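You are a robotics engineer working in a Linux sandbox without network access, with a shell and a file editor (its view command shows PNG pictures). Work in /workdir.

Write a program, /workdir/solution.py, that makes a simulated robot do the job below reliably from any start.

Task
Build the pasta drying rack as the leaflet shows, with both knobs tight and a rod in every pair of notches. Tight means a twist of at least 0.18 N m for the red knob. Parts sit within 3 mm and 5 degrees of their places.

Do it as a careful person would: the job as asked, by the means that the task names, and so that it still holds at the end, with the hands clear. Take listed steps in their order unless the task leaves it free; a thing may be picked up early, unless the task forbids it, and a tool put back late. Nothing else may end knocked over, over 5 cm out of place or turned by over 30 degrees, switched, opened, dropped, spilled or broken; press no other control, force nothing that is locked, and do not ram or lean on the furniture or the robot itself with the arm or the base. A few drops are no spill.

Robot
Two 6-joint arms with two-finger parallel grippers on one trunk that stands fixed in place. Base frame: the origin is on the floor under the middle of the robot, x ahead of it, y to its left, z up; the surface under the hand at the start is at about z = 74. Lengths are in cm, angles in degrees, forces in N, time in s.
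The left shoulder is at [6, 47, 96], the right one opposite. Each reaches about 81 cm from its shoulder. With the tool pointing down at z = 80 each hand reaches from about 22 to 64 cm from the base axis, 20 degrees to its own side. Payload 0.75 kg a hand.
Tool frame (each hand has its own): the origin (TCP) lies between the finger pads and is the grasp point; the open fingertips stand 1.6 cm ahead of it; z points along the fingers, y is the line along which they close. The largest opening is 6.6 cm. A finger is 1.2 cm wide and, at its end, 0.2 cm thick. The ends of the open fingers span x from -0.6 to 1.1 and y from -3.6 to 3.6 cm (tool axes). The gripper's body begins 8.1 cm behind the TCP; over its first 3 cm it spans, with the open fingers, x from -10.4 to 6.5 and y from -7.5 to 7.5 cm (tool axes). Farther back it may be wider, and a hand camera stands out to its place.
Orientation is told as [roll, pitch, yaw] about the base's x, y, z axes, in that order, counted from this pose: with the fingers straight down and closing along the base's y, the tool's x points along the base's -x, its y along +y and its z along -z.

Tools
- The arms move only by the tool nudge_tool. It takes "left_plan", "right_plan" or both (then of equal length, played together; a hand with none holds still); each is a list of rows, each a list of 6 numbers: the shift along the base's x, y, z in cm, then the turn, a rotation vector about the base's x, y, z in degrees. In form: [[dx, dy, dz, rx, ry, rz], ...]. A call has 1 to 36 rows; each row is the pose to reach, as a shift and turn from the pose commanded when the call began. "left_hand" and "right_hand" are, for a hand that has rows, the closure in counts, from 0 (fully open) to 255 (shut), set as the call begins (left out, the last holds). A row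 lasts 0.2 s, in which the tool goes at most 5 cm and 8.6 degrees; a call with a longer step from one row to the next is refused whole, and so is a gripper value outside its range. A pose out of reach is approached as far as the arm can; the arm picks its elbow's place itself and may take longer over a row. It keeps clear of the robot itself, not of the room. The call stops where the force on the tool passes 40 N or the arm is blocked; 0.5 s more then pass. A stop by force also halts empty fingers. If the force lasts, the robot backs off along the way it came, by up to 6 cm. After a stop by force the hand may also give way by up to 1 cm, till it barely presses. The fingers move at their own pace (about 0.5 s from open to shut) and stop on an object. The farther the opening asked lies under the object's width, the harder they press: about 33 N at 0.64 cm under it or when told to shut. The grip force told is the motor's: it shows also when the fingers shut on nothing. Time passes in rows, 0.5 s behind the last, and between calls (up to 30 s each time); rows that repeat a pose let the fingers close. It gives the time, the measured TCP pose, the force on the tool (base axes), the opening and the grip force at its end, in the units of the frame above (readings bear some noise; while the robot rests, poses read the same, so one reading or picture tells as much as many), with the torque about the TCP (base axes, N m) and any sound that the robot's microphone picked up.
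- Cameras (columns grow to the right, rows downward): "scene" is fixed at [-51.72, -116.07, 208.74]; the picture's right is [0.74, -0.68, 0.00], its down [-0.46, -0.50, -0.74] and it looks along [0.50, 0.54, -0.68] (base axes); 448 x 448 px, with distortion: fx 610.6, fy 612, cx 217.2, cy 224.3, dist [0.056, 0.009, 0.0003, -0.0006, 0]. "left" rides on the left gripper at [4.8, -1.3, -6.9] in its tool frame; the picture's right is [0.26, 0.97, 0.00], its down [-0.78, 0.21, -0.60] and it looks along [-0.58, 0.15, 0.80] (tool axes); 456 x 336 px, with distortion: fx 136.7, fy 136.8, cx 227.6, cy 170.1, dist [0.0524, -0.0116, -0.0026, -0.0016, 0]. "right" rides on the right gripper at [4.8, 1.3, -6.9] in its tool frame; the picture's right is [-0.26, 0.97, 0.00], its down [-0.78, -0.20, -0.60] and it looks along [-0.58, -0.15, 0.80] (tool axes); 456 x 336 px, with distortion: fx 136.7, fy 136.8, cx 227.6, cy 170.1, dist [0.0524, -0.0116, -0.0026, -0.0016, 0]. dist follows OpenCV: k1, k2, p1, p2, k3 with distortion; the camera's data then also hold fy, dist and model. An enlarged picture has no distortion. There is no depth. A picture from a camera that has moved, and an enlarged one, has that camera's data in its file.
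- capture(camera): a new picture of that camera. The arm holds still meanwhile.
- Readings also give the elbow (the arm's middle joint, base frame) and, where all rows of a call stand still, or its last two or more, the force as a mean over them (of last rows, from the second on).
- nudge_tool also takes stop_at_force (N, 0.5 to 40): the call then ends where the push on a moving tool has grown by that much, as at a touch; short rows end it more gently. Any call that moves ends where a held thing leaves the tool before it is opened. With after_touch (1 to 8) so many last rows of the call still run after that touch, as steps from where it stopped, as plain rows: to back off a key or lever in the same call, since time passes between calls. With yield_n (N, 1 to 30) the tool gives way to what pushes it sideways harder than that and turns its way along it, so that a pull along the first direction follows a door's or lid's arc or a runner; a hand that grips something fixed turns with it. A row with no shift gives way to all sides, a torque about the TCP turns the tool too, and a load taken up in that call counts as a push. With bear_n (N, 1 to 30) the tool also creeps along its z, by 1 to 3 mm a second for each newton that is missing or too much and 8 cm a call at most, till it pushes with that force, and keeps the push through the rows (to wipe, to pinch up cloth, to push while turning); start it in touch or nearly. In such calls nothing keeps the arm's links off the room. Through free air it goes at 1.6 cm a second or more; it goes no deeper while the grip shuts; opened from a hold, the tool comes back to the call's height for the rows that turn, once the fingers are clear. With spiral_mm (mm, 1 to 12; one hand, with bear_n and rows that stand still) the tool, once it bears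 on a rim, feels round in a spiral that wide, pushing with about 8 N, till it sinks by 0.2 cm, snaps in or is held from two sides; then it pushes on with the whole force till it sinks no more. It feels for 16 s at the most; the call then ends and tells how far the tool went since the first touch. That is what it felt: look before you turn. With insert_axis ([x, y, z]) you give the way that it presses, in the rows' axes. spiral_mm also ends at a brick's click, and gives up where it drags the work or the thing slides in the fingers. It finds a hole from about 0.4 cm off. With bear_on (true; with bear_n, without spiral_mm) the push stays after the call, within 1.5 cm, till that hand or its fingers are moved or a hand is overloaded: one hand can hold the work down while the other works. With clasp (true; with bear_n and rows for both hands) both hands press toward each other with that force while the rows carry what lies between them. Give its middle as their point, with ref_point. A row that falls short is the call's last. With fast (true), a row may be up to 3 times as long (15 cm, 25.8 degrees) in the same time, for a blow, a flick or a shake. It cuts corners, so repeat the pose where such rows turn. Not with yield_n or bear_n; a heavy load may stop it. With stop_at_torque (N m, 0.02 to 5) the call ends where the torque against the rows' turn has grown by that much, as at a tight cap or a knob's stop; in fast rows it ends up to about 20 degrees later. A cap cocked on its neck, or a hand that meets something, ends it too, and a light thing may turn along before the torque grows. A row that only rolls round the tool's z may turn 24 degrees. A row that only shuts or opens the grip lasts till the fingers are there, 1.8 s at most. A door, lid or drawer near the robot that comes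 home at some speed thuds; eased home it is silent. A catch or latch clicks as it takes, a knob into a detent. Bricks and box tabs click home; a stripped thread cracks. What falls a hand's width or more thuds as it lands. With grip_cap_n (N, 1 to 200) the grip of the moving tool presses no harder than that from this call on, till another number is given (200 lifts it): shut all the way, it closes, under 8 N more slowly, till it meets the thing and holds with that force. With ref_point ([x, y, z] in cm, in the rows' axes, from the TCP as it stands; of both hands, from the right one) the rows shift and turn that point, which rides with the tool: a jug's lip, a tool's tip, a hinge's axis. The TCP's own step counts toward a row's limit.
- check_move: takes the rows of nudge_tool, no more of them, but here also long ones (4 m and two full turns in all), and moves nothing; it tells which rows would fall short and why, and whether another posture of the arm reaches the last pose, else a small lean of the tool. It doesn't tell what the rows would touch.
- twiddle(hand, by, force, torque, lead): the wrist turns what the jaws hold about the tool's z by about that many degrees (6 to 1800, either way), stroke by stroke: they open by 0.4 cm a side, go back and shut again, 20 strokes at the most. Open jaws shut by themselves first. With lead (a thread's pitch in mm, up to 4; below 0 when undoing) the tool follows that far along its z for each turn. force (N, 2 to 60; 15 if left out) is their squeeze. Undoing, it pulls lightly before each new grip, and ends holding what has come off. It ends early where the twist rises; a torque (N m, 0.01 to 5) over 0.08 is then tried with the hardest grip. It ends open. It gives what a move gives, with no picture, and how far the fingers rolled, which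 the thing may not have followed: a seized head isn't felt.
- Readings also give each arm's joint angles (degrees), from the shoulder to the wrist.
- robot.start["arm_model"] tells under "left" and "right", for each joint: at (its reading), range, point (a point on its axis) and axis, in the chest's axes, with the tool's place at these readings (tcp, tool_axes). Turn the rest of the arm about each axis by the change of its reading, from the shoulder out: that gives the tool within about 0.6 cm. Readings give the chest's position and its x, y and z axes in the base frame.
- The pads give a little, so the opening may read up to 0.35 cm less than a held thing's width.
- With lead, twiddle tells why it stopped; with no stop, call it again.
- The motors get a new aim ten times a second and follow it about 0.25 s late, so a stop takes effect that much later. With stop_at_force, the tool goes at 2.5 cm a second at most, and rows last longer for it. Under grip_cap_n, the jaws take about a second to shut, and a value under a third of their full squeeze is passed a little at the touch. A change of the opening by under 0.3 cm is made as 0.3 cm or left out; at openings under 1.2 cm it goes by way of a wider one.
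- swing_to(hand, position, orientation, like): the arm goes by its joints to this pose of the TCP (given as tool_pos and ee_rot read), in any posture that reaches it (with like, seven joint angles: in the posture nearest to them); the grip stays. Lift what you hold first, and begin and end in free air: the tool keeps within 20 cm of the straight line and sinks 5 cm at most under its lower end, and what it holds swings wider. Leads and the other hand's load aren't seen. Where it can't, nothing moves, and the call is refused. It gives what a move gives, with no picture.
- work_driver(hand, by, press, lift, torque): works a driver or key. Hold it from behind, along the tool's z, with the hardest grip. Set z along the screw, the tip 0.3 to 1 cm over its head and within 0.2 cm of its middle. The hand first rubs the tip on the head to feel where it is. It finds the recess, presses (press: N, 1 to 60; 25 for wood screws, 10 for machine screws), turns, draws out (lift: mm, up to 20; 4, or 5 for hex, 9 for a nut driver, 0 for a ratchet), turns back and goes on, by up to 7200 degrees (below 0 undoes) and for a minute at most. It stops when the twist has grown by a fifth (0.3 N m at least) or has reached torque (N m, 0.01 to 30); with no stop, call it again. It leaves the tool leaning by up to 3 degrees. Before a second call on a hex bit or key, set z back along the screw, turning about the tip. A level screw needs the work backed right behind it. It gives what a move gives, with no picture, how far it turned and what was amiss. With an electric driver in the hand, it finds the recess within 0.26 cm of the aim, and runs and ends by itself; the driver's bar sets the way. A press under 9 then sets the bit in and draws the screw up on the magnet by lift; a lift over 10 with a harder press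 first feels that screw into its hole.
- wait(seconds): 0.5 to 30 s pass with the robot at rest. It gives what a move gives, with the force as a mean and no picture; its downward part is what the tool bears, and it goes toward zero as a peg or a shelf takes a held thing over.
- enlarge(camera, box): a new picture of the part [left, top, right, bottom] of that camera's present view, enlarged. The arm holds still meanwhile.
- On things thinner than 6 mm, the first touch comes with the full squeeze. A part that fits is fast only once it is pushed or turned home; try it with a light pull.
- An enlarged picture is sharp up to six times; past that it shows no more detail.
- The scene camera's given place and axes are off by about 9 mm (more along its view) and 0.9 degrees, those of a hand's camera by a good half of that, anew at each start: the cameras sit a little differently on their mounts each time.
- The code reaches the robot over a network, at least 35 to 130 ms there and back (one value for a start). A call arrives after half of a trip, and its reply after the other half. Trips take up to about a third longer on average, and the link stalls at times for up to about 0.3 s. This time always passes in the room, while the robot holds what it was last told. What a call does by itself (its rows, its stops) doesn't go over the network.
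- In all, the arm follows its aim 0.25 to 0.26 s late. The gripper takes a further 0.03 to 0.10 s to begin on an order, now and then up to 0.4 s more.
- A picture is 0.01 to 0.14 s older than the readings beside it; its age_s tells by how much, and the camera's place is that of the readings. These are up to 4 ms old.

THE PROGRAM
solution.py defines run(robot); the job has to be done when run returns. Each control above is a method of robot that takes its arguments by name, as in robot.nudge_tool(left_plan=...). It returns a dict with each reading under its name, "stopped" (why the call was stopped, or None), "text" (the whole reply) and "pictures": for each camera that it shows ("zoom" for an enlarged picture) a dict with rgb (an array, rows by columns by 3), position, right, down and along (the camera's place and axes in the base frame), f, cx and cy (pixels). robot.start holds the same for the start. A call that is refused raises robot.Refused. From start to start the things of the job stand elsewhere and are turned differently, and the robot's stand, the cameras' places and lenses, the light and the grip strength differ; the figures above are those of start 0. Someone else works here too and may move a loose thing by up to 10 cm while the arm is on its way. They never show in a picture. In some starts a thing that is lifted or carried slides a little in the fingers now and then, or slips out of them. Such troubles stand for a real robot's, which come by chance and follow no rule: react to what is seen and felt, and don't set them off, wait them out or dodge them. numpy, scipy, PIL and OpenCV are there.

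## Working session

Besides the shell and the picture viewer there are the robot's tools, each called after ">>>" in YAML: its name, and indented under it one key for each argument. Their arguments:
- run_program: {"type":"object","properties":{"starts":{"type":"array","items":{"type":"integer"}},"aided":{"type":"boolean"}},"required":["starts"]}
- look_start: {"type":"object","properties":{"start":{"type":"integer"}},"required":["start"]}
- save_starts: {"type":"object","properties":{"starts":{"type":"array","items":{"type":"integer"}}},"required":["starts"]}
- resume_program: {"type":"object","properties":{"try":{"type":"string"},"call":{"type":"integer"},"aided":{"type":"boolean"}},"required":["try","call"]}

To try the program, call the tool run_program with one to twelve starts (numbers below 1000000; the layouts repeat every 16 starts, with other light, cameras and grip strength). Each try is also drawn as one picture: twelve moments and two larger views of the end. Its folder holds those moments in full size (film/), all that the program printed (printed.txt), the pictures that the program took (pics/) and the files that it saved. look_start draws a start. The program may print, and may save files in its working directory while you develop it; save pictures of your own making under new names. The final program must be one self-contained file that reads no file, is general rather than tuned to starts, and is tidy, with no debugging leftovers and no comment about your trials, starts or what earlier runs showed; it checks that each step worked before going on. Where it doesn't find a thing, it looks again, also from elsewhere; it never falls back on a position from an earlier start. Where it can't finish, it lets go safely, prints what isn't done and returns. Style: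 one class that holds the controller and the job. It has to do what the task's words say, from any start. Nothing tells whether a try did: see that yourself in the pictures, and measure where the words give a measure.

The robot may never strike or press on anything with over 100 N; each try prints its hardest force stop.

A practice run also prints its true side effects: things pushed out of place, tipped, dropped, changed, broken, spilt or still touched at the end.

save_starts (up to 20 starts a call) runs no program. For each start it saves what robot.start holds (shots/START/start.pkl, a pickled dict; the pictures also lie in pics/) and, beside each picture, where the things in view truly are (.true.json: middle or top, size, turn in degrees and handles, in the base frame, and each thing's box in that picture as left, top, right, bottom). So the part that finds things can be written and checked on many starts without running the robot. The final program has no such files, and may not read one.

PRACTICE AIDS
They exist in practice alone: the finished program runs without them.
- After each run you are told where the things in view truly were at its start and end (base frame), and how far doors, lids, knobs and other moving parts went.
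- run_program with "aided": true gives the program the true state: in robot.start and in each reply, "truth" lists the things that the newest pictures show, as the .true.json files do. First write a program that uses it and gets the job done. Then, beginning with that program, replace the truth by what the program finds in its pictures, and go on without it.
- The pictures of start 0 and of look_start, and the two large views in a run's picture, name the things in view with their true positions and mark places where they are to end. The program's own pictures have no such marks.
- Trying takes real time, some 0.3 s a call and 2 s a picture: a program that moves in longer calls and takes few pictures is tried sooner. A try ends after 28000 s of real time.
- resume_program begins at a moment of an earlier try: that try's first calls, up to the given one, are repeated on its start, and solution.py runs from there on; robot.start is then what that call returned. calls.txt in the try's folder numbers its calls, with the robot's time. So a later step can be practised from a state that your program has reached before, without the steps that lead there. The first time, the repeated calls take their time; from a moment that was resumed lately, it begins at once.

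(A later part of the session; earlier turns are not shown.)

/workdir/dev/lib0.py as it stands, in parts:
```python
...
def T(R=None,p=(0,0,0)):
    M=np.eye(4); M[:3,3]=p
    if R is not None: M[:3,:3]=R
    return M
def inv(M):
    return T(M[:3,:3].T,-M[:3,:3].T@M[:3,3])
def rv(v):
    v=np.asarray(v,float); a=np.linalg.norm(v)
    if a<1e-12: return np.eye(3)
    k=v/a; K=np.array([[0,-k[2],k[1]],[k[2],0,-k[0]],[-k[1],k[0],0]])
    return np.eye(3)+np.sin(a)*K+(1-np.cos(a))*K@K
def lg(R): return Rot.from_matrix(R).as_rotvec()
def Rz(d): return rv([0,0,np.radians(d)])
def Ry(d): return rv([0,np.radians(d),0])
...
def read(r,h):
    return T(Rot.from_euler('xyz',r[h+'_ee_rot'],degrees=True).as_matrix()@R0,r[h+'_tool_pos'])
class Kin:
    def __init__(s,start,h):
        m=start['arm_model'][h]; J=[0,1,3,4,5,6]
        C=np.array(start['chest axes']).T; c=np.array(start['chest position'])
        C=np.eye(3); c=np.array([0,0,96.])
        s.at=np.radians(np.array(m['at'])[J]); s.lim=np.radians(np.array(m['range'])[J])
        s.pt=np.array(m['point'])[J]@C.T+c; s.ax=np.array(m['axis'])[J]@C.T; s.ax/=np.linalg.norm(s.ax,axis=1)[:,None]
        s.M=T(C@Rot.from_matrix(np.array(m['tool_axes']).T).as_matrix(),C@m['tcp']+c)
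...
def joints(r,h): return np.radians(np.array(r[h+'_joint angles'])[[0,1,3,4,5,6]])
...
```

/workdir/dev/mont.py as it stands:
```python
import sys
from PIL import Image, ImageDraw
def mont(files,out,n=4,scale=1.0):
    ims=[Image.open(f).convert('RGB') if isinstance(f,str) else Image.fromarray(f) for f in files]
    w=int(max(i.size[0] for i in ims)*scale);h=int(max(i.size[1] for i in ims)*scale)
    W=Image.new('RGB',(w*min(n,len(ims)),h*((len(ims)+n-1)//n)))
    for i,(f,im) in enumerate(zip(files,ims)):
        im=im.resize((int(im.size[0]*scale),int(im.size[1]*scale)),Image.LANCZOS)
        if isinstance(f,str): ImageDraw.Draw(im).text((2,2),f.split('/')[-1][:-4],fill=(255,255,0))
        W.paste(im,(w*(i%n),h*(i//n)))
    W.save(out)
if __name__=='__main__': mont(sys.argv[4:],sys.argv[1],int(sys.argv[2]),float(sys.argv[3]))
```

View /workdir/pics/m3.png

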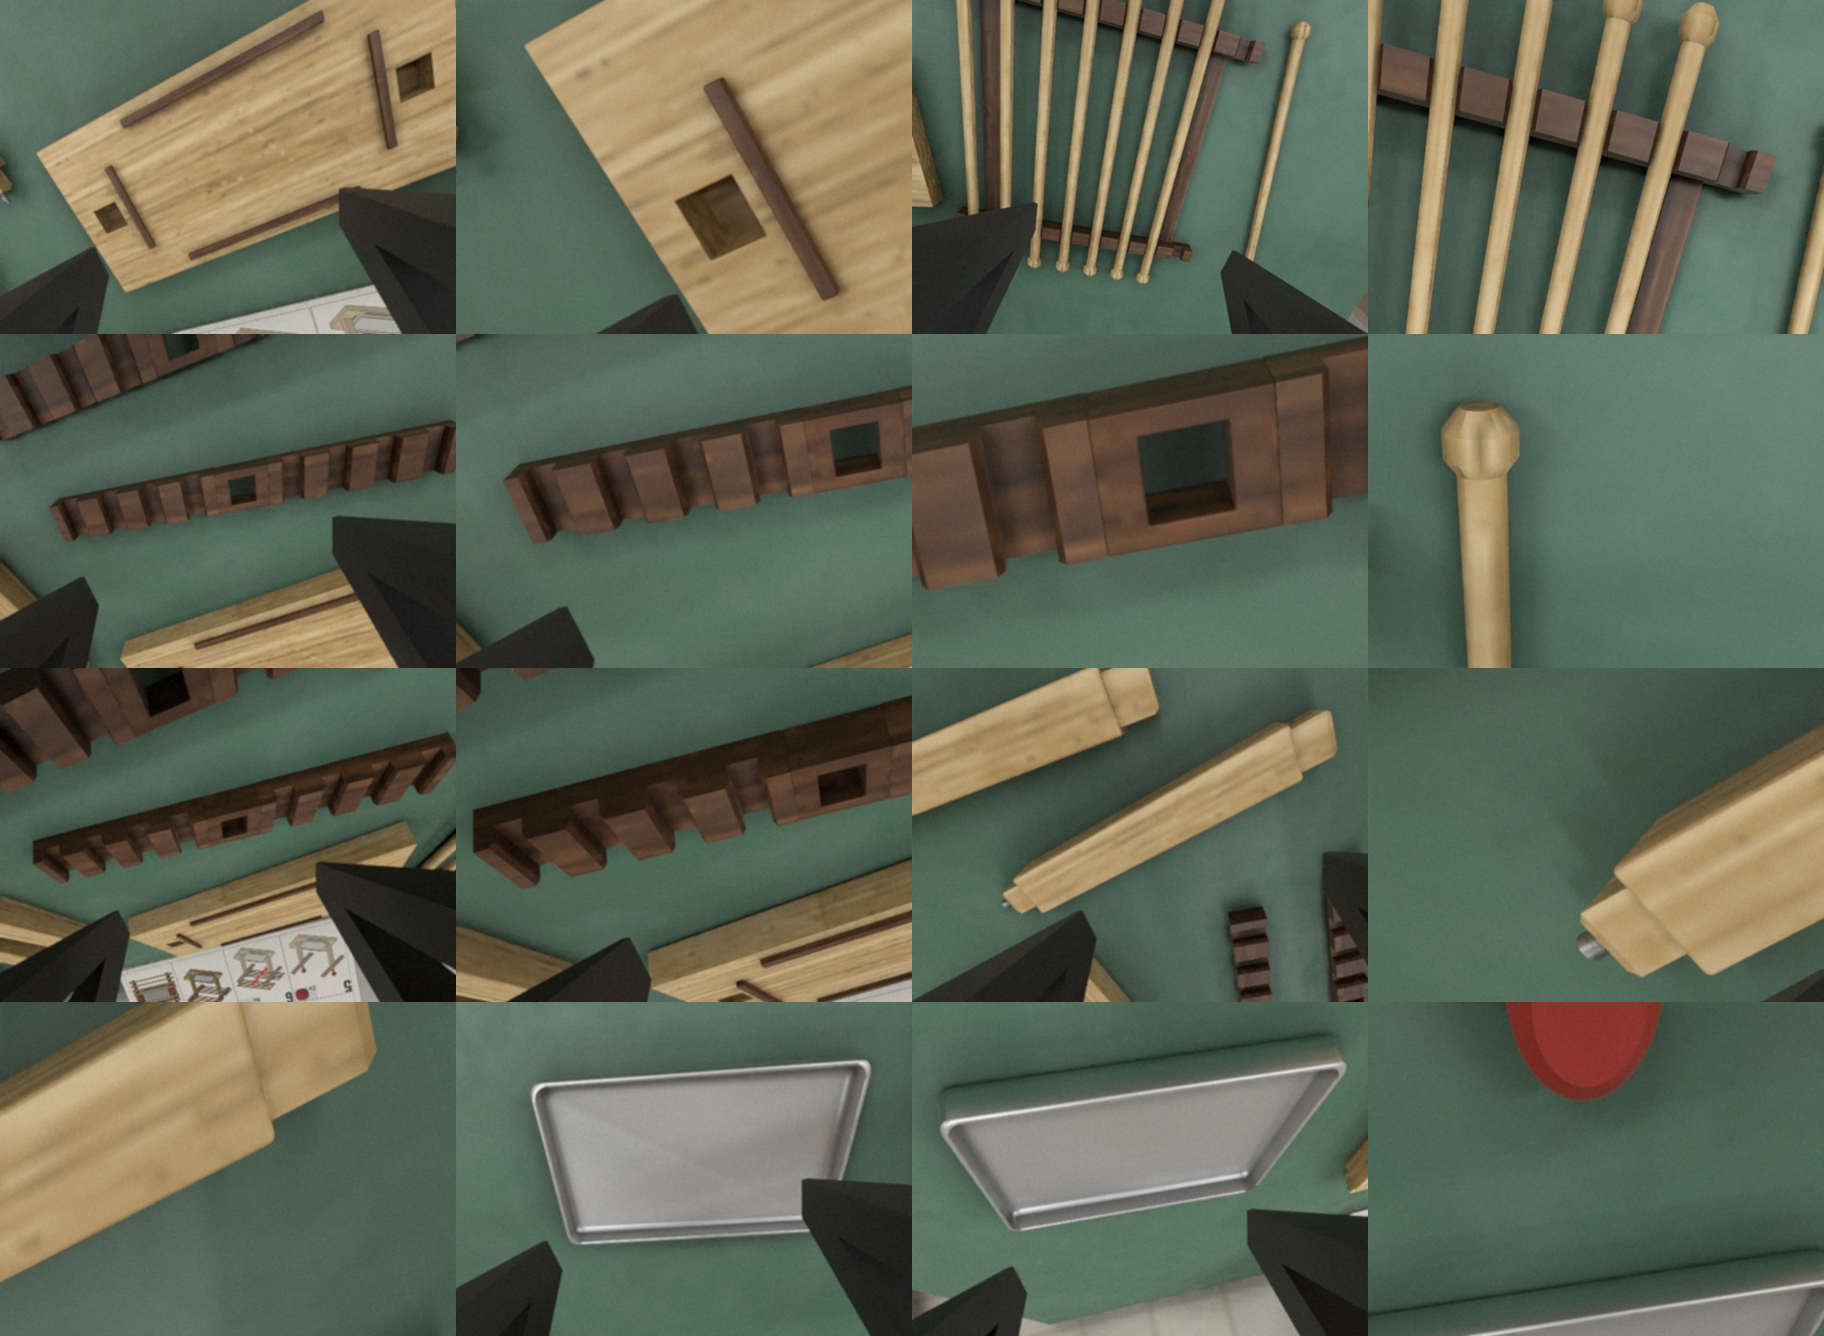

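View /workdir/pics/m4.png

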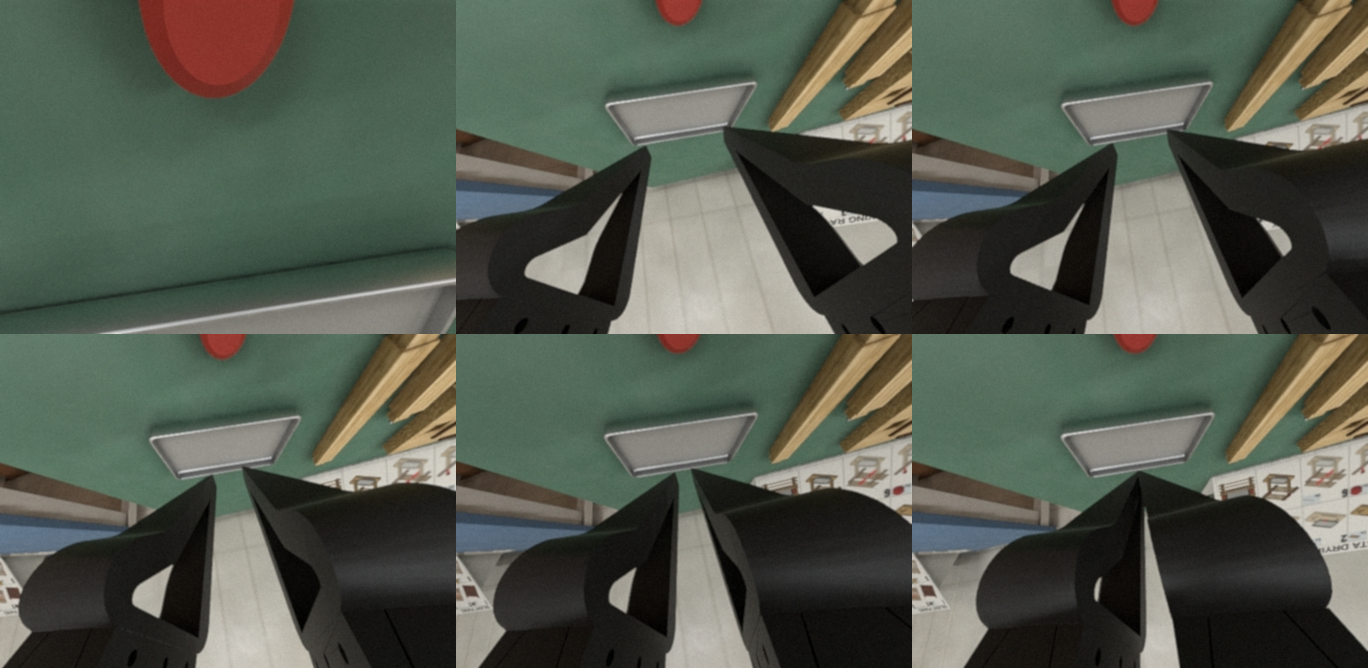

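```bash
cd /workdir; cat > dev/col.py <<'E'
import pickle,numpy as np,cv2
H=np.zeros((400,400)); H2=np.zeros((400,400))
for s in range(16):
    d=pickle.load(open(f'shots/{s}/start.pkl','rb'))
    line=''
    for c in ('scene','left','right'):
        im=cv2.GaussianBlur(d['pictures'][c]['rgb'].astype(np.float32),(0,0),0.8)+4
        u=np.log(im[...,0]/im[...,1]); v=np.log(im[...,2]/im[...,1]); L=im.mean(2)
        g=(u<-0.15)&(v<-0.08)&(L>35)
        gu,gv,gL=np.median(u[g]),np.median(v[g]),np.median(L[g])
        line+=f' {c} {gu:.2f} {gv:.2f} {gL:.0f}'
        if c!='scene':
            line+=f' fing {np.median(u[290:,:60]):.2f} {np.median(v[290:,:60]):.2f} {np.median(L[290:,:60]):.0f}|'
            m=np.ones_like(g); 
            H+=np.histogram2d(v[:150].ravel(),u[:150].ravel(),400,[[-1.2,0.4],[-0.9,1.5]])[0]
            H2+=np.histogram2d(np.log(L/gL).ravel(),u.ravel(),400,[[-2,1.2],[-0.9,1.5]])[0]
    print(s,line)
o=np.hstack([np.log1p(H)/np.log1p(H).max(),np.log1p(H2)/np.log1p(H2).max()])
o=cv2.applyColorMap((o*255).astype(np.uint8),cv2.COLORMAP_JET)
for x in (-0.5,0,0.5,1):
    for k in (0,400): cv2.line(o,(k+int((x+.9)/2.4*400),0),(k+int((x+.9)/2.4*400),399),(255,255,255),1)
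for y in (-1,-0.5,0): cv2.line(o,(0,int((y+1.2)/1.6*400)),(399,int((y+1.2)/1.6*400)),(255,255,255),1)
for y in (-1,0,1): cv2.line(o,(400,int((y+2)/3.2*400)),(799,int((y+2)/3.2*400)),(255,255,255),1)
cv2.imwrite('pics/m3.png',o)
E
python3 dev/col.py; python3 dev/mont.py pics/m4.png 4 0.7 shots/{8,9,10,11,12,13,14,15}/pics/000_scene.png
```

```text
0  scene -0.28 -0.17 103 left -0.24 -0.14 118 fing -0.01 -0.06 47| right -0.22 -0.15 115 fing 0.02 -0.07 41|
1  scene -0.31 -0.14 113 left -0.29 -0.13 96 fing -0.04 -0.08 37| right -0.27 -0.13 125 fing -0.03 -0.07 41|
2  scene -0.28 -0.21 109 left -0.23 -0.14 101 fing 0.04 -0.08 48| right -0.23 -0.17 101 fing 0.05 -0.10 43|
3  scene -0.19 -0.22 126 left -0.21 -0.20 124 fing 0.02 -0.13 52| right -0.18 -0.19 137 fing 0.08 -0.14 42|
4  scene -0.29 -0.20 109 left -0.25 -0.18 88 fing -0.00 -0.13 38| right -0.20 -0.20 101 fing 0.06 -0.18 29|
5  scene -0.27 -0.18 110 left -0.30 -0.14 108 fing -0.06 -0.07 27| right -0.25 -0.16 114 fing -0.02 -0.04 54|
6  scene -0.29 -0.14 116 left -0.25 -0.11 146 fing -0.01 -0.06 51| right -0.27 -0.11 107 fing -0.02 -0.01 44|
7  scene -0.31 -0.09 114 left -0.32 -0.09 99 fing -0.03 0.02 44| right -0.27 -0.09 123 fing -0.01 0.00 39|
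8  scene -0.28 -0.16 118 left -0.23 -0.17 117 fing 0.07 -0.12 26| right -0.20 -0.18 112 fing 0.06 -0.09 35|
9  scene -0.28 -0.13 129 left -0.21 -0.14 135 fing 0.02 -0.09 54| right -0.18 -0.16 120 fing 0.08 -0.09 43|
10  scene -0.23 -0.17 111 left -0.19 -0.16 116 fing 0.06 -0.10 49| right -0.21 -0.13 118 fing 0.05 -0.04 53|
11  scene -0.27 -0.13 129 left -0.23 -0.10 109 fing 0.03 -0.03 50| right -0.25 -0.12 137 fing 0.01 -0.02 66|
12  scene -0.22 -0.17 128 left -0.23 -0.11 157 fing 0.03 -0.06 65| right -0.31 -0.09 121 fing -0.05 0.02 55|
13  scene -0.26 -0.16 110 left -0.20 -0.17 115 fing 0.07 -0.13 28| right -0.27 -0.10 106 fing -0.02 0.00 44|
14  scene -0.27 -0.19 111 left -0.20 -0.20 84 fing 0.05 -0.15 30| right -0.25 -0.17 104 fing 0.01 -0.10 45|
15  scene -0.31 -0.11 121 left -0.27 -0.14 104 fing -0.05 -0.03 50| right -0.24 -0.14 116 fing -0.01 -0.02 52|
```

View /workdir/pics/m3.png

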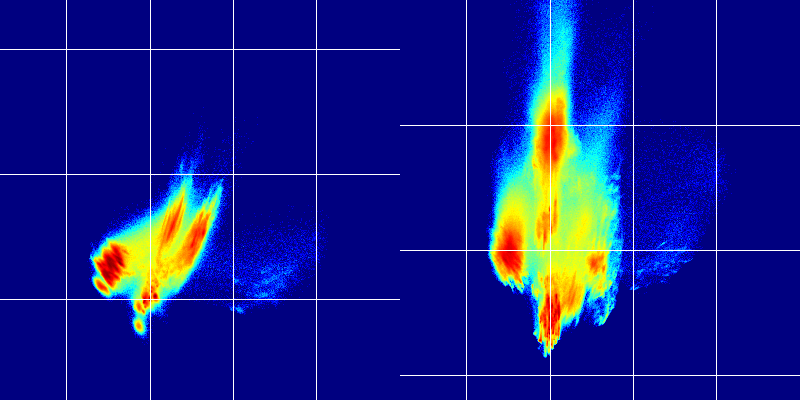

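View /workdir/pics/m4.png

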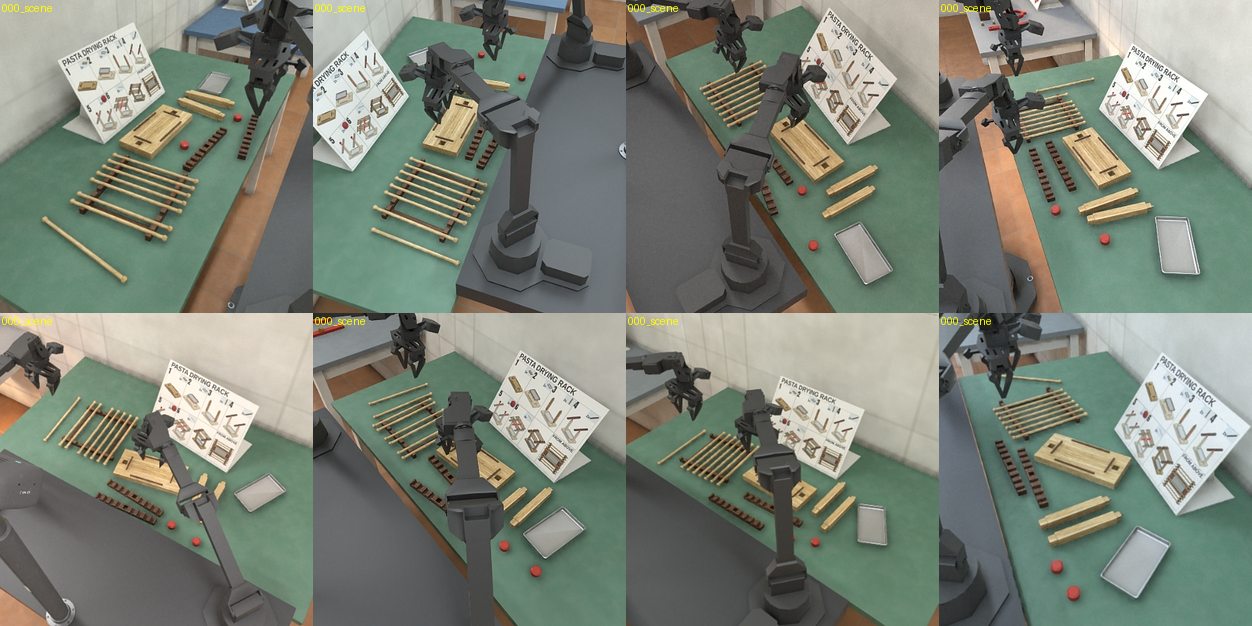

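```bash
cd /workdir; cat > dev/vis0.py <<'E'
import numpy as np, cv2
from lib0 import T,inv,rv,lg,Rz,Ry,Rx
TABLE,PINE,WALNUT,RED,STEEL,ANY=range(6)
def shape(boxes=(),cyls=(),lines=(),step=0.5,counts=None):
    segs=[(np.array(a,float),np.array(b,float)) for a,b in lines]
    for lo,hi,m,*flag in boxes:
        if flag and not flag[0]: continue
        c=np.array([lo,hi],float)
        for ax in range(3):
            for i in (0,1):
                for j in (0,1):
                    a=np.zeros(3); a[(ax+1)%3]=c[i,(ax+1)%3]; a[(ax+2)%3]=c[j,(ax+2)%3]; b=a.copy(); a[ax],b[ax]=c[:,ax]
                    segs.append((a,b))
    X=[np.zeros((0,3))];D=[np.zeros((0,3))]
    if counts is None: counts=[max(1,int(round(np.linalg.norm(b-a)/step))) for a,b in segs]
    for (a,b),n in zip(segs,counts):
        L=np.linalg.norm(b-a); m=min(0.1/L,0.3)
        X.append(a+(b-a)*(m+(1-2*m)*(np.arange(n)[:,None]+0.5)/n)); D.append(np.tile((b-a)/L,(n,1)))
    return dict(lo=np.array([b[0] for b in boxes],float).reshape(-1,3),hi=np.array([b[1] for b in boxes],float).reshape(-1,3),mat=np.array([b[2] for b in boxes],int),cyls=list(cyls),X=np.vstack(X),D=np.vstack(D),counts=counts)
def box(x,y,z,m,*f):
    r=[(-v,v) if np.isscalar(v) else sorted(v) for v in (x,y,z)]
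    return ([a[0] for a in r],[a[1] for a in r],m,*f)
def base_shape(p,counts=None):
    H,sx,sh,ex,el,ly,ll,w,top=p; B=[]
    B.append(box(sx-sh,6.5,(0,H),PINE))
    for s in(-1,1):
        B+=[box((s*(sx+sh),s*14),6.5,(0,H),PINE),box((s*(sx-sh),s*(sx+sh)),(sh,6.5),(0,H),PINE),box((s*(sx-sh),s*(sx+sh)),(-sh,-6.5),(0,H),PINE),box((s*(sx-sh),s*(sx+sh)),sh,(0,0.5),PINE,False)]
        B+=[box((s*ex,s*(ex+w)),el,(H,top),WALNUT),box(ll,(s*ly,s*(ly+w)),(H,top),WALNUT)]
    return shape(B,counts=counts)
def bearer_shape(p,counts=None):
    h,n0,pitch,nw,fl=p; B=[box(n0-nw,(h,1.3),(0,1.8),WALNUT),box(n0-nw,(-h,-1.3),(0,1.8),WALNUT)]
    for s in(-1,1):
        B+=[box((s*h,s*(n0-nw)),h,(0,1.8),WALNUT),box((s*(n0-nw),s*12.9),1.3,(0,fl),WALNUT)]
        for i in range(4): B.append(box((s*(n0+i*pitch+nw),s*(n0+(i+1)*pitch-nw if i<3 else 12.9)),1.3,(fl,1.8),WALNUT))
    return shape(B,counts=counts)
def upright_shape(p,counts=None):
    t0,l0,L,t1,l1,r,ls=p
    return shape([box(1.3,1.3,(0,L),PINE),box(t0,t0,(-l0,0),PINE),box(t1,t1,(L,L+l1),PINE)],[(L+l1,L+l1+ls,r,STEEL)],counts=counts)
def campose(pic):
    U,_,V=np.linalg.svd(np.array([pic['right'],pic['down'],pic['along']]).T)
    return T(U@V,pic['position'])
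def project(pic,P): return P[:,:2]/P[:,2:]*pic['f']+[pic['cx'],pic['cy']]
def cast(things,rays):
    n=len(rays); depth=np.full(n,1e3); mat=np.full(n,ANY); nor=np.zeros((n,3))
    for S,G in things:
        o=-G[:3,:3].T@G[:3,3]; d=rays@G[:3,:3]
        if len(S['lo']):
            di=1/np.where(np.abs(d)<1e-9,1e-9,d)
            a=(S['lo']-o)*di[:,None]; b=(S['hi']-o)*di[:,None]; near=np.minimum(a,b); t=near.max(2)
            t=np.where((t<np.maximum(a,b).min(2))&(t>0),t,1e4); k=t.argmin(1); i=np.arange(n); t=t[i,k]; hit=t<depth
            depth[hit]=t[hit]; mat[hit]=S['mat'][k[hit]]; nor[hit]=G[:3,:3].T[near[i,k].argmax(1)[hit]]
        for z0,z1,r,m in S['cyls']:
            A=(d[:,:2]**2).sum(1)+1e-12; Bq=d[:,:2]@o[:2]; disc=Bq**2-A*(o[:2]@o[:2]-r*r); s=np.sqrt(np.maximum(disc,0))
            dz=np.where(np.abs(d[:,2])<1e-9,1e-9,d[:,2]); a=(z0-o[2])/dz; b=(z1-o[2])/dz; cap=np.minimum(a,b)
            t=np.maximum((-Bq-s)/A,cap); hit=(disc>0)&(t<np.minimum((-Bq+s)/A,np.maximum(a,b)))&(t>0)&(t<depth)
            depth[hit]=t[hit]; mat[hit]=m; nor[hit]=np.where((t==cap)[hit,None],G[:3,2],0)
    return depth,mat,nor
def samples(S,G):
    X=[S['X']];D=[S['D']]; o=-G[:3,:3].T@G[:3,3]
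    for z0,z1,r,m in S['cyls']:
        n=max(2,int((z1-z0)/0.4)); z=z0+(z1-z0)*(np.arange(n)+0.5)/n; rho=np.hypot(*o[:2])
        if rho>r*1.05:
            for a in np.arctan2(o[1],o[0])+np.array([1,-1])*np.arccos(r/rho):
                X.append(np.c_[np.tile([r*np.cos(a),r*np.sin(a)],(n,1)),z]); D.append(np.tile([0,0,1.],(n,1)))
        a=np.linspace(0,2*np.pi,int(10+r*20),endpoint=False)
        for z in(z0,z1): X.append(np.c_[r*np.cos(a),r*np.sin(a),z+0*a]); D.append(np.c_[-np.sin(a),np.cos(a),0*a])
    return np.vstack(X),np.vstack(D)
def likeness(rgb,green=(-0.27,-0.15,105)):
    c=rgb+4; u=np.log(c[...,0]/c[...,1])-green[0]-0.27; v=np.log(c[...,2]/c[...,1])-green[1]-0.15; L=np.log(c.mean(-1)/green[2])
    st=lambda x,a,b: np.clip((x-a)/(b-a),0,1)
    w=u+0.55*v
    table=st(u,-0.06,-0.16); warm=st(u,0.0,0.09); red=st(w,0.38,0.5)
    pine=warm*st(v,-0.14,-0.24)*st(w,0.12,0.04)
    walnut=st(u,0.04,0.12)*st(w,0.0,0.08)*(1-red)*st(L,0.35,0.1)
    steel=st(np.abs(u+0.02),0.16,0.09)*st(v,-0.24,-0.16)*st(L,-0.5,-0.2)
    black=st(np.abs(u),0.14,0.08)*st(v,-0.24,-0.16)*st(L,-0.3,-0.55)
    return np.stack([table,pine,walnut,red,steel,1-black],-1)
def prep(pic):
    if 'img' not in pic:
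        pic['img']=cv2.GaussianBlur(pic['rgb'].astype(np.float32),(0,0),0.6); pic['like']=likeness(pic['img']).astype(np.float32)
    return pic
def search(pic,S,G,others,reach):
    prep(pic); X,D=samples(S,G); idx=np.arange(len(X)); P=X@G[:3,:3].T+G[:3,3]; Q=P+0.01*D@G[:3,:3].T
    ok=P[:,2]>1.5; P[~ok,2]=Q[~ok,2]=1; p=project(pic,P); t=project(pic,Q)-p; tl=np.linalg.norm(t,axis=1); h,w=pic['img'].shape[:2]
    ok&=(p[:,0]>3)&(p[:,0]<w-4)&(p[:,1]>3)&(p[:,1]<h-4)&(tl>0.002*pic['f']/P[:,2])
    X,P,p,t,idx=X[ok],P[ok],p[ok],t[ok]/tl[ok,None],idx[ok]; n=np.c_[-t[:,1],t[:,0]]; N=len(X)
    if N<3: return None
    ray=lambda q:np.c_[(q-[pic['cx'],pic['cy']])/pic['f'],np.ones(len(q))]
    dep,mat,nor=cast([(S,G)]+others,ray(np.vstack([p-0.1*n,p+0.1*n,p-2.2*n,p+2.2*n])))
    dep=dep.reshape(4,N);mat=mat.reshape(4,N);nor=nor.reshape(4,N,3)
    step=(mat[0]!=mat[1]); crease=(np.abs(nor[0]-nor[1]).sum(1)>0.3)|(np.abs(dep[0]-dep[1])>0.3)
    ok=(np.abs(np.minimum(dep[0],dep[1])-P[:,2])<0.15+0.012*P[:,2])&(step|crease)&(mat[0]==mat[2])&(mat[1]==mat[3])
    ok&=step|((np.abs(nor[0]-nor[2]).sum(1)<0.3)&(np.abs(nor[1]-nor[3]).sum(1)<0.3))
    X,p,t,n,mat,step,idx=X[ok],p[ok],t[ok],n[ok],mat[:2,ok],step[ok],idx[ok]; N=len(X)
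    if N<3: return None
    s=np.arange(-reach-3,reach+3.01,0.5); g=(p[:,None]+s[:,None]*n[:,None]).astype(np.float32)
    get=lambda im,g:cv2.remap(im,g[...,0],g[...,1],cv2.INTER_LINEAR,borderMode=cv2.BORDER_REPLICATE)
    tt=t[:,None].astype(np.float32); col=(get(pic['img'],g)+get(pic['img'],g+1.2*tt)+get(pic['img'],g-1.2*tt))/3
    like=likeness(col); grad=np.linalg.norm(col[:,2:]-col[:,:-2],axis=2); grad=np.pad(grad,((0,0),(1,1)))
    i=np.arange(N); la=like[i,:,mat[0]]; lb=like[i,:,mat[1]]
    own=np.where(mat[0]==ANY,mat[1],mat[0]); lo=like[i,:,own]
    la=np.where((mat[0]==ANY)[:,None],la*(1-0.9*lo),la); lb=np.where((mat[1]==ANY)[:,None],lb*(1-0.9*lo),lb)
    fit=(0.5*(la[:,:-12]+la[:,2:-10])+0.02)*(0.5*(lb[:,12:]+lb[:,10:-2])+0.02)
    c=grad[:,6:-6]; l=grad[:,5:-7]; r=grad[:,7:-5]
    sc=np.where((c>=l)&(c>r),c**2/(c**2+np.where(step,6.,12.)[:,None]**2)*fit,0)*np.where(step,1,0.5)[:,None]
    k=np.argsort(-sc,1)[:,:4]; i=i[:,None]
    off=s[6:-6][k]+0.25*(l-r)[i,k]/np.minimum((l+r-2*c)[i,k],-1e-6)*(sc[i,k]>0)
    return dict(X=X,n=n,p=p,d=(p*n).sum(1)[:,None]+off,score=sc[i,k],idx=idx,step=step)
def lin(pic,m,G,sigma,X=None):
    X=m['X'] if X is None else X
    P=X@G[:3,:3].T+G[:3,3]; r=m['d']-(project(pic,P)*m['n']).sum(1)[:,None]
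    w=m['score']*np.exp(-0.5*(r/sigma)**2); w=w/(w.sum(1,keepdims=True)+0.15); W=w.sum(1); e=(w*r).sum(1)/(W+1e-9)
    g=np.c_[m['n'],-(m['n']*P[:,:2]).sum(1)/P[:,2]]*pic['f']/P[:,2:]@G[:3,:3]
    return e,W,np.c_[g,np.cross(X,g)]
def fit(pic,S,G,others=(),reaches=(24,10,4,3),prior=(3,0.15)):
    G0=G.copy(); H0=np.diag(np.repeat(1/np.array(prior)**2,3))
    for R in reaches:
        m=search(pic,S,G,list(others),R)
        if m is None: return G,None
        for sg in np.geomspace(max(R*0.6,1),max(R*0.2,0.7),6):
            e,W,J=lin(pic,m,G,sg); E=inv(G)@G0; k=W/(sg**2*4)
            dx=np.linalg.solve((J*k[:,None]).T@J+H0,J.T@(k*e)+H0@np.r_[E[:3,3],lg(E[:3,:3])])
            G=G@T(rv(dx[3:]),dx[:3])
    m['e'],m['W'],m['J']=lin(pic,m,G,0.7)
    return G,m
def draw(pic,items,k=2):
    im=cv2.resize(pic['rgb'],None,fx=k,fy=k,interpolation=cv2.INTER_CUBIC)
    for G,m in items:
        if m is None: continue
        p=project(pic,m['X']@G[:3,:3].T+G[:3,3])
        for q,w in zip(p,m['W']): cv2.circle(im,(int(((q[0]+.5)*k-.5)*8),int(((q[1]+.5)*k-.5)*8)),10,(0,255,255) if w>0.4 else (255,0,0),-1,cv2.LINE_AA,3)
    return im
E
cat > dev/dims.py <<'E'
import sys; sys.path.insert(0,'/workdir/dev')
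from vis0 import *; from mont import mont; import pickle,time
def pics(f): return [r['pictures']['zoom'] for n,k,r,c in pickle.load(open(f,'rb')) if n=='enlarge']
def refine(build,p,views,name,rounds=5):
    p=np.array(p,float); S=build(p); cnt=S['counts']; Gs=[]
    for pic,G in views: Gs.append(fit(pic,S,G,reaches=(int(pic['f']*0.13),int(pic['f']*0.07),10,6))[0])
    for it in range(rounds):
        S=build(p,cnt); sg=[4,3,2,1.2,0.8,0.7,0.7][it]
        ms=[search(pic,S,G,[],int(sg*2+2)) for (pic,_),G in zip(views,Gs)]
        for k in range(4):
            n=len(p)+6*len(views); H=np.eye(n)*1e-2; H[:len(p),:len(p)]+=np.eye(len(p))*30; b=np.zeros(n); S=build(p,cnt); dS=[build(p+1e-4*v,cnt) for v in np.eye(len(p))]
            for j,((pic,_),G,m) in enumerate(zip(views,Gs,ms)):
                if m is None: continue
                X=samples(S,G)[0]; m['idx']=np.minimum(m['idx'],len(X)-1); m['X']=X[m['idx']]; e,W,J=lin(pic,m,G,sg); A=np.zeros((len(e),n)); A[:,len(p)+6*j:len(p)+6*j+6]=J
                for i,s2 in enumerate(dS):
                    X2=samples(s2,G)[0]
                    if len(X2)==len(X): A[:,i]=((X2[m['idx']]-m['X'])*J[:,:3]).sum(1)/1e-4
                H+=(A*W[:,None]).T@A; b+=A.T@(W*e); m['W']=W; m['e']=e
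            dx=np.linalg.solve(H,b); p+=dx[:len(p)]
            Gs=[G@T(rv(d[3:]),d[:3]) for G,d in zip(Gs,dx[len(p):].reshape(-1,6))]
    print(name,np.round(p,3),[(int(m['W'].sum()),len(m['W']),round(float(np.sqrt((m['W']*m['e']**2).sum()/m['W'].sum())),2)) for m in ms if m])
    return [draw(pic,[(G,m)]) for (pic,_),G,m in zip(views,Gs,ms)],Gs
if __name__=='__main__':
    A=pics('runs/006_start0/log.pkl')
    V=lambda ix,W:[(A[i],inv(campose(A[i]))@W) for i in ix]
    o1,G=refine(base_shape,[2.6,11.5,1.02,9.15,3.5,5.15,6.3,0.6,3.1],V([0,1,2,3,12,18],T(Rz(-83),[47.5,-8.9,74])),'base',7)
    for i,g in zip([0,1,2,3,12,18],G): W=campose(A[i])@g; print(np.round(W[:3,3],2),np.round(np.degrees(lg(W[:3,:3]@Rz(83))),1))
    o2,_=refine(bearer_shape,[0.85,3.0,2.9,0.65,0.9],V([8,9,10,11,14,15,16],T(Rz(84),[31.5,-9.8,74])),'bearer',7)
    U=T(Rz(10)@Ry(90),[34.9,-30.6,75.3])@T(None,[0,0,-8.75])
    o3,_=refine(upright_shape,[1.0,2.0,17,0.8,1.8,0.3,0.7],V([17,18,19,20],U),'upright',7)
    mont([o1[1],o1[2],o2[1],o2[2],o3[1],o3[2]],'pics/m3.png',2,0.8)
E
python3 dev/dims.py
```

```text
base [ 2.544 11.483  1.032  9.169  3.477  5.161  6.951  0.559  2.99 ] [(280, 367, 0.26), (273, 347, 0.27), (70, 91, 0.21), (63, 92, 0.24), (14, 105, 0.29), (15, 85, 0.09)]
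[47.07 -7.83 74.57] [1.3 0.1 3. ]
[47.09 -7.79 74.58] [1.3 0.2 3. ]
[47.1  -7.77 74.65] [ 1.8 -0.3  3.1]
[47.13 -7.79 74.64] [1.  0.4 3.1]
[ 63.72 -22.41  67.84] [-34.9   6.3  -6.9]
[ 45.35 -11.56  77.68] [ 5.1 -5.9  4.5]
bearer [0.85  3.015 2.861 0.693 0.893] [(121, 269, 0.55), (82, 261, 0.57), (63, 147, 0.5), (33, 96, 0.56), (131, 288, 0.48), (112, 315, 0.53), (98, 199, 0.41)]
upright [ 1.036  2.003 17.196  0.807  1.673  0.3    0.923] [(72, 117, 0.35), (119, 156, 0.28), (31, 54, 0.58), (23, 30, 0.17)]
```

View /workdir/pics/m3.png

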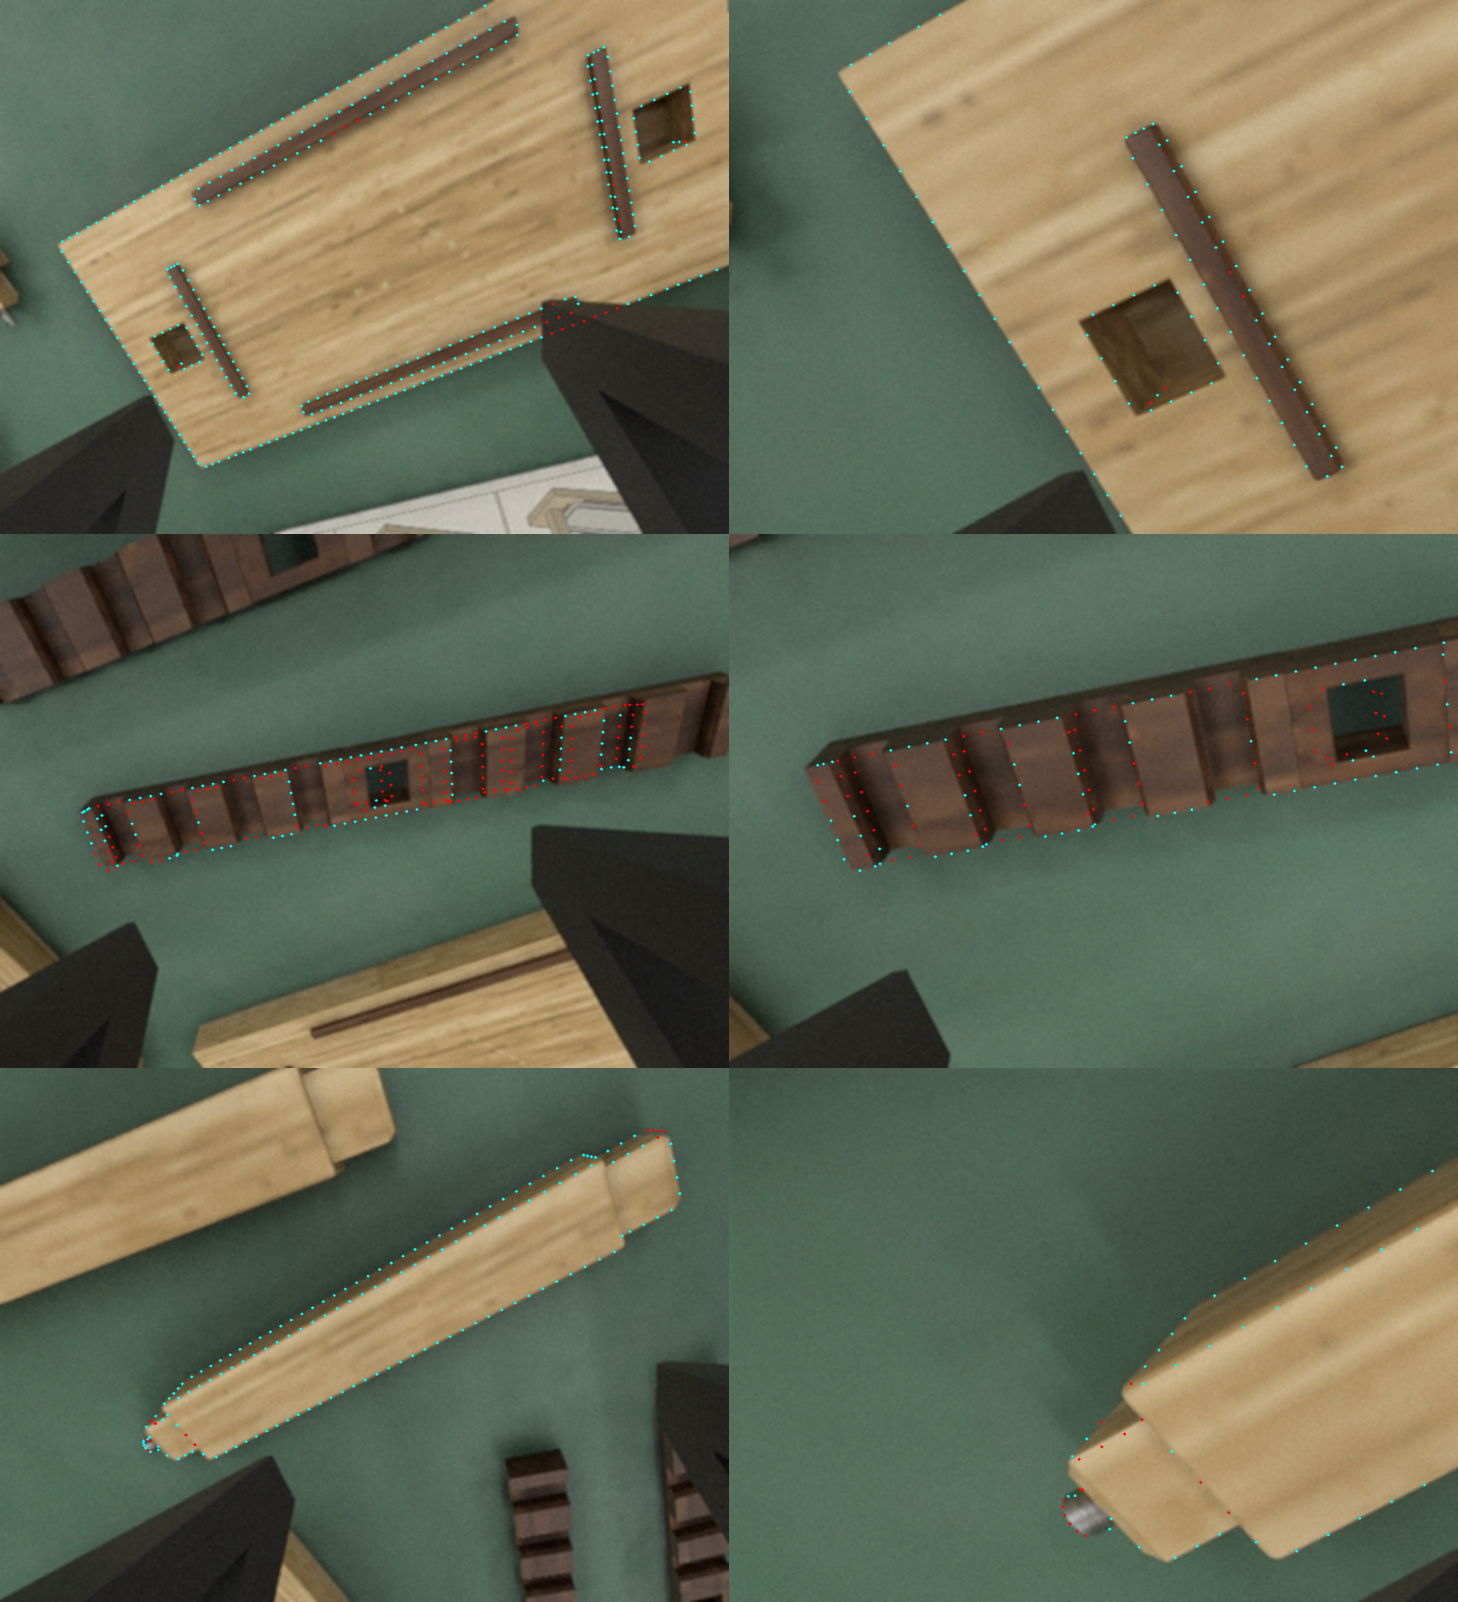

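```bash
cd /workdir; cat > dev/err1.py <<'E'
import sys; sys.path.insert(0,'/workdir/dev')
from vis0 import *; from lib0 import *; import pickle
from scipy.optimize import least_squares
S=base_shape([2.6,11.5,1.03,9.15,3.5,5.15,7.0,0.6,3.05])
out={}
for s in (0,5,4):
    log=pickle.load(open(f'runs/005_start{s}/log.pkl','rb')); st=log[0][2]; k=Kin(st,'right')
    t=[t for t in st['truth'] if t['name']=='rack base'][0]; W=T(Rz(t['yaw']),t['centre'][:2]+[74])
    rows=[];rng=np.random.default_rng(0)
    for n,kw,r,c in log:
        if n=='nudge_tool': last=r
        if n=='enlarge' and kw['camera']=='right':
            pic=r['pictures']['zoom']; C=campose(pic); best=None
            for tr in range(10):
                G,m=fit(pic,S,inv(C)@W@T(rv(rng.normal(0,0.03,3)*(tr>0)),rng.normal(0,1,3)*(tr>0)),reaches=(16,10,6,3,3))
                q=m['W'].sum()/len(m['W']) if m else 0
                if best is None or q>best[0]: best=(q,G,m)
                if q>0.68: break
            q,G,m=best; E=inv(C)@W@inv(G); Wr=C@G
            print(s,f'{q:.2f}',np.round(Wr[:3,3]-W[:3,3],2),np.round(np.degrees(lg(Wr[:3,:3]@W[:3,:3].T)),1)) if s==0 else 0
            if q>0.5: rows.append(dict(C=C,G=G,H=(m['J']*m['W'][:,None]).T@m['J'],r=last,cmd=c['right']))
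    out[s]=(st,W,rows); print(s,len(rows))
pickle.dump(out,open('dev/err1.pkl','wb'))
E
time python3 dev/err1.py
```

```text
0 0.62 [-1.4   1.83  0.66] [ 1.4 -0.5  2.8]
0 0.56 [-1.08  0.76 -0.01] [ 0.2 -0.3  2.8]
0 0.63 [-0.96  1.01 -0.05] [0.6 0.6 2.9]
0 0.65 [-0.33  1.17  0.68] [ 1.7 -0.6  2.7]
0 0.62 [-0.39  0.84  0.14] [ 0.4 -0.2  2.7]
0 0.81 [-0.72 -0.1   0.58] [1.1 0.  2.6]
0 0.70 [-0.7   0.04  0.69] [ 1.5 -0.7  2.4]
0 0.74 [-0.75  0.08  0.32] [ 0.3 -0.2  2.5]
0 0.74 [-0.24  0.99  0.63] [ 1.5 -0.8  2.5]
0 0.76 [-0.55 -0.04  0.63] [ 1.3 -0.2  2.6]
0 0.63 [-0.64  0.71  0.43] [ 0.8 -0.2  2.7]
0 0.57 [-0.84  1.35  0.04] [1.  0.3 3. ]
0 0.57 [-0.5   0.77  0.44] [ 1.1 -0.5  2.7]
0 0.58 [-0.45  0.92  0.43] [ 2.2 -2.8  2.9]
0 0.77 [-0.72  0.05  0.59] [ 1.1 -0.3  2.6]
0 0.58 [-1.14  0.35  0.14] [ 0.5 -0.4  2.4]
0 0.78 [-0.69 -0.12  0.51] [0.8 0.4 2.6]
0 0.62 [-0.51  0.84  0.31] [ 0.4 -0.8  2.7]
0 0.71 [-0.59  0.82 -0.02] [0.5 0.8 2.8]
0 0.60 [-0.77  0.28  0.49] [ 1.  -1.   2.4]
0 0.62 [-0.59  0.89  0.1 ] [0.5 0.2 2.6]
0 0.72 [-0.71  0.49  0.54] [ 1.  -0.7  2.6]
0 0.62 [-0.26  1.22  0.02] [ 0.2 -0.3  2.8]
0 23
5 18
4 21
real	0m51.333s
user	0m46.735s
sys	0m0.498s
```

```bash
cd /workdir; export OMP_NUM_THREADS=1 OPENBLAS_NUM_THREADS=1; cat > dev/err2.py <<'E'
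import sys; sys.path.insert(0,'/workdir/dev')
from vis0 import *; from lib0 import *; import pickle
from scipy.optimize import least_squares
np.set_printoptions(linewidth=200,suppress=True,precision=2)
out=pickle.load(open('dev/err1.pkl','rb'))
def ex(d): return T(rv(d[3:]),d[:3])
def tw(E): return np.r_[E[:3,3],lg(E[:3,:3])]
def grav(k,q):
    G,J,P=k.fk(q,True); A=J[3:].T
    ms=[(0.8,P[1]*.3+P[2]*.7,2),(0.9,P[2]*.4+P[4]*.6,3),(0.7,(G@[-1.5,0,-11,1])[:3],6)]
    tau=np.zeros(6)
    for m,c,n in ms:
        for j in range(n): tau[j]+=A[j]@np.cross(c-P[j],[0,0,-9.81*m])/100
    return tau
for s,(st,W,rows) in out.items():
    k=Kin(st,'right'); mount=inv(read(st,'right'))@campose(st['pictures']['right'])
    for r in rows:
        r['q']=k.ik(r['C']@inv(mount),joints(r['r'],'right')); r['tau']=grav(k,r['q'])
        r['L']=np.linalg.cholesky(np.linalg.inv(np.linalg.inv(r['H'])*0.5+np.diag([.03**2]*3+[.001**2]*3))).T
    for mode in ('off','off+g'):
        def model(x,r): return k.fk(r['q']+x[:6]+(x[15:21]*r['tau'] if mode!='off' else 0))@mount@ex(x[6:12])
        def res(x,raw=False):
            Wb=W@T(rv([0,0,x[14]]),[x[12],x[13],0])
            e=[tw(inv(r['G'])@inv(model(x,r))@Wb) for r in rows]
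            if raw: return np.array([np.r_[Wb[:3,:3]@a[:3],np.degrees(Wb[:3,:3]@a[3:])] for a in e])
            return np.r_[np.concatenate([r['L']@a for r,a in zip(rows,e)]),x[:6]/0.05,x[6:9]/.4,x[9:12]/0.008,x[12:14]/0.03,x[14]/0.006,x[15:]/0.02]
        o=least_squares(res,np.zeros(21),loss='soft_l1',x_scale=0.01); x=o.x; e=res(x,True)
        print(s,mode,'off',np.degrees(x[:6]),'cam',x[6:9],np.degrees(x[9:12]),'c',np.degrees(x[15:]),'\n   mad',np.median(np.abs(e),0)*1.48,'cost',o.cost)
        if s==0 and mode!='off': print(np.c_[e,[r['tau'] for r in rows]])
E
time python3 dev/err2.py
```

```text
0 off off [ 0.2   0.1  -0.09 -0.61  0.51  2.75] cam [-0.22  0.25  0.56] [-0.01 -0.17 -0.03] c [0. 0. 0. 0. 0. 0.] 
   mad [0.03 0.02 0.03 0.24 0.48 0.09] cost 73.32729368275187
0 off+g off [ 0.15  0.64 -0.51 -0.62  0.56  2.77] cam [-0.23  0.3   0.51] [ 0.02 -0.14 -0.01] c [ 0.   -0.03  0.03 -0.3   0.09  0.16] 
   mad [0.04 0.02 0.04 0.21 0.45 0.09] cost 69.6706778723894
[[-0.04 -0.23  0.09 -0.39  0.3  -0.04  0.    4.47  3.72  0.05  0.08 -0.  ]
 [-0.05  0.04  0.04  0.    0.67 -0.19  0.    5.77  3.56  0.17  0.15 -0.02]
 [ 0.04 -0.01  0.04  0.16  0.42  0.    0.    9.06  3.61  0.15 -0.03 -0.03]
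 [-0.   -0.02  0.   -0.22 -0.05 -0.12  0.    8.21  3.72 -0.12  0.06  0.02]
 [-0.02  0.01 -0.01 -0.1   0.52 -0.02  0.    8.67  3.58  0.2   0.09 -0.  ]
 [ 0.02  0.01 -0.02  0.14 -0.09  0.05  0.    8.93  3.59 -0.15 -0.02  0.02]
 [-0.02 -0.07  0.01 -0.13  0.2   0.05  0.    8.06  3.47 -0.22 -0.06  0.02]
 [ 0.02 -0.03  0.    0.24  0.11  0.06  0.    7.69  3.49 -0.02  0.18 -0.01]
 [-0.02  0.    0.01 -0.32  0.07 -0.04  0.    8.1   3.66 -0.07  0.09  0.02]
 [-0.    0.02 -0.04  0.12 -0.03  0.02  0.    8.74  3.59 -0.21 -0.06  0.02]
 [ 0.01  0.01 -0.02  0.14  0.03 -0.03  0.    8.25  3.66 -0.    0.12  0.01]
 [ 0.04 -0.02  0.04  0.01  0.49 -0.12  0.    8.83  3.58  0.1  -0.03 -0.02]
 [-0.04  0.04 -0.03 -0.28  0.31 -0.08  0.    8.04  3.51  0.05  0.14  0.01]
 [-0.25 -0.    0.21 -0.74  2.54 -0.39  0.    7.81  3.65 -0.1   0.05  0.02]
 [ 0.03  0.   -0.03  0.11 -0.11  0.05  0.    8.32  3.65 -0.18  0.04  0.02]
 [-0.08  0.01  0.08  0.04  1.12  0.33  0.    6.89  3.66  0.07  0.07 -0.02]
 [ 0.    0.02  0.02  0.26 -0.17  0.14  0.    8.62  3.6  -0.1  -0.04  0.01]
 [-0.05  0.01 -0.01 -0.17  0.59 -0.1   0.    7.34  3.48  0.14  0.18  0.01]
 [ 0.03  0.04 -0.05 -0.14  0.22 -0.01  0.    9.53  3.63  0.26 -0.02 -0.03]
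 [-0.1   0.    0.04 -0.06  0.63  0.13  0.    7.41  3.52 -0.09  0.13  0.01]
 [-0.11 -0.05  0.05  0.56  0.69  0.29  0.    9.78  3.57  0.11 -0.05 -0.02]
 [-0.02 -0.01  0.02 -0.01  0.18 -0.06  0.    6.96  3.56 -0.12  0.14  0.01]
 [ 0.01 -0.01  0.02  0.03  0.81  0.03  0.    8.73  3.68  0.24  0.04  0.  ]]
5 off off [ 0.12  0.    0.18 -0.9   1.13  0.58] cam [ 0.05 -0.12  0.69] [0.33 0.2  0.16] c [0. 0. 0. 0. 0. 0.] 
   mad [0.03 0.02 0.05 0.22 0.33 0.06] cost 61.016258634105924
5 off+g off [-0.08  1.01  0.01 -0.91  1.11  0.63] cam [0.08 0.03 0.59] [0.52 0.17 0.13] c [ 0.   -0.06 -0.14 -0.99  0.2   0.6 ] 
   mad [0.02 0.02 0.04 0.28 0.29 0.11] cost 49.817427531950614
4 off off [-1.    0.02 -0.08  2.99 -2.26 -0.74] cam [-0.05  0.17 -0.  ] [-0.44  0.6   0.31] c [0. 0. 0. 0. 0. 0.] 
   mad [0.05 0.05 0.04 0.32 0.86 0.09] cost 176.41392284999432
4 off+g off [-0.54 -1.61  0.4   3.04 -2.27 -0.96] cam [-0.13  0.    0.08] [-0.64  0.68  0.34] c [ 0.    0.1   0.18  1.58 -0.21 -0.13] 
   mad [0.06 0.04 0.06 0.43 0.81 0.11] cost 163.32688218117772
real	0m16.242s
user	0m15.683s
sys	0m0.095s
```

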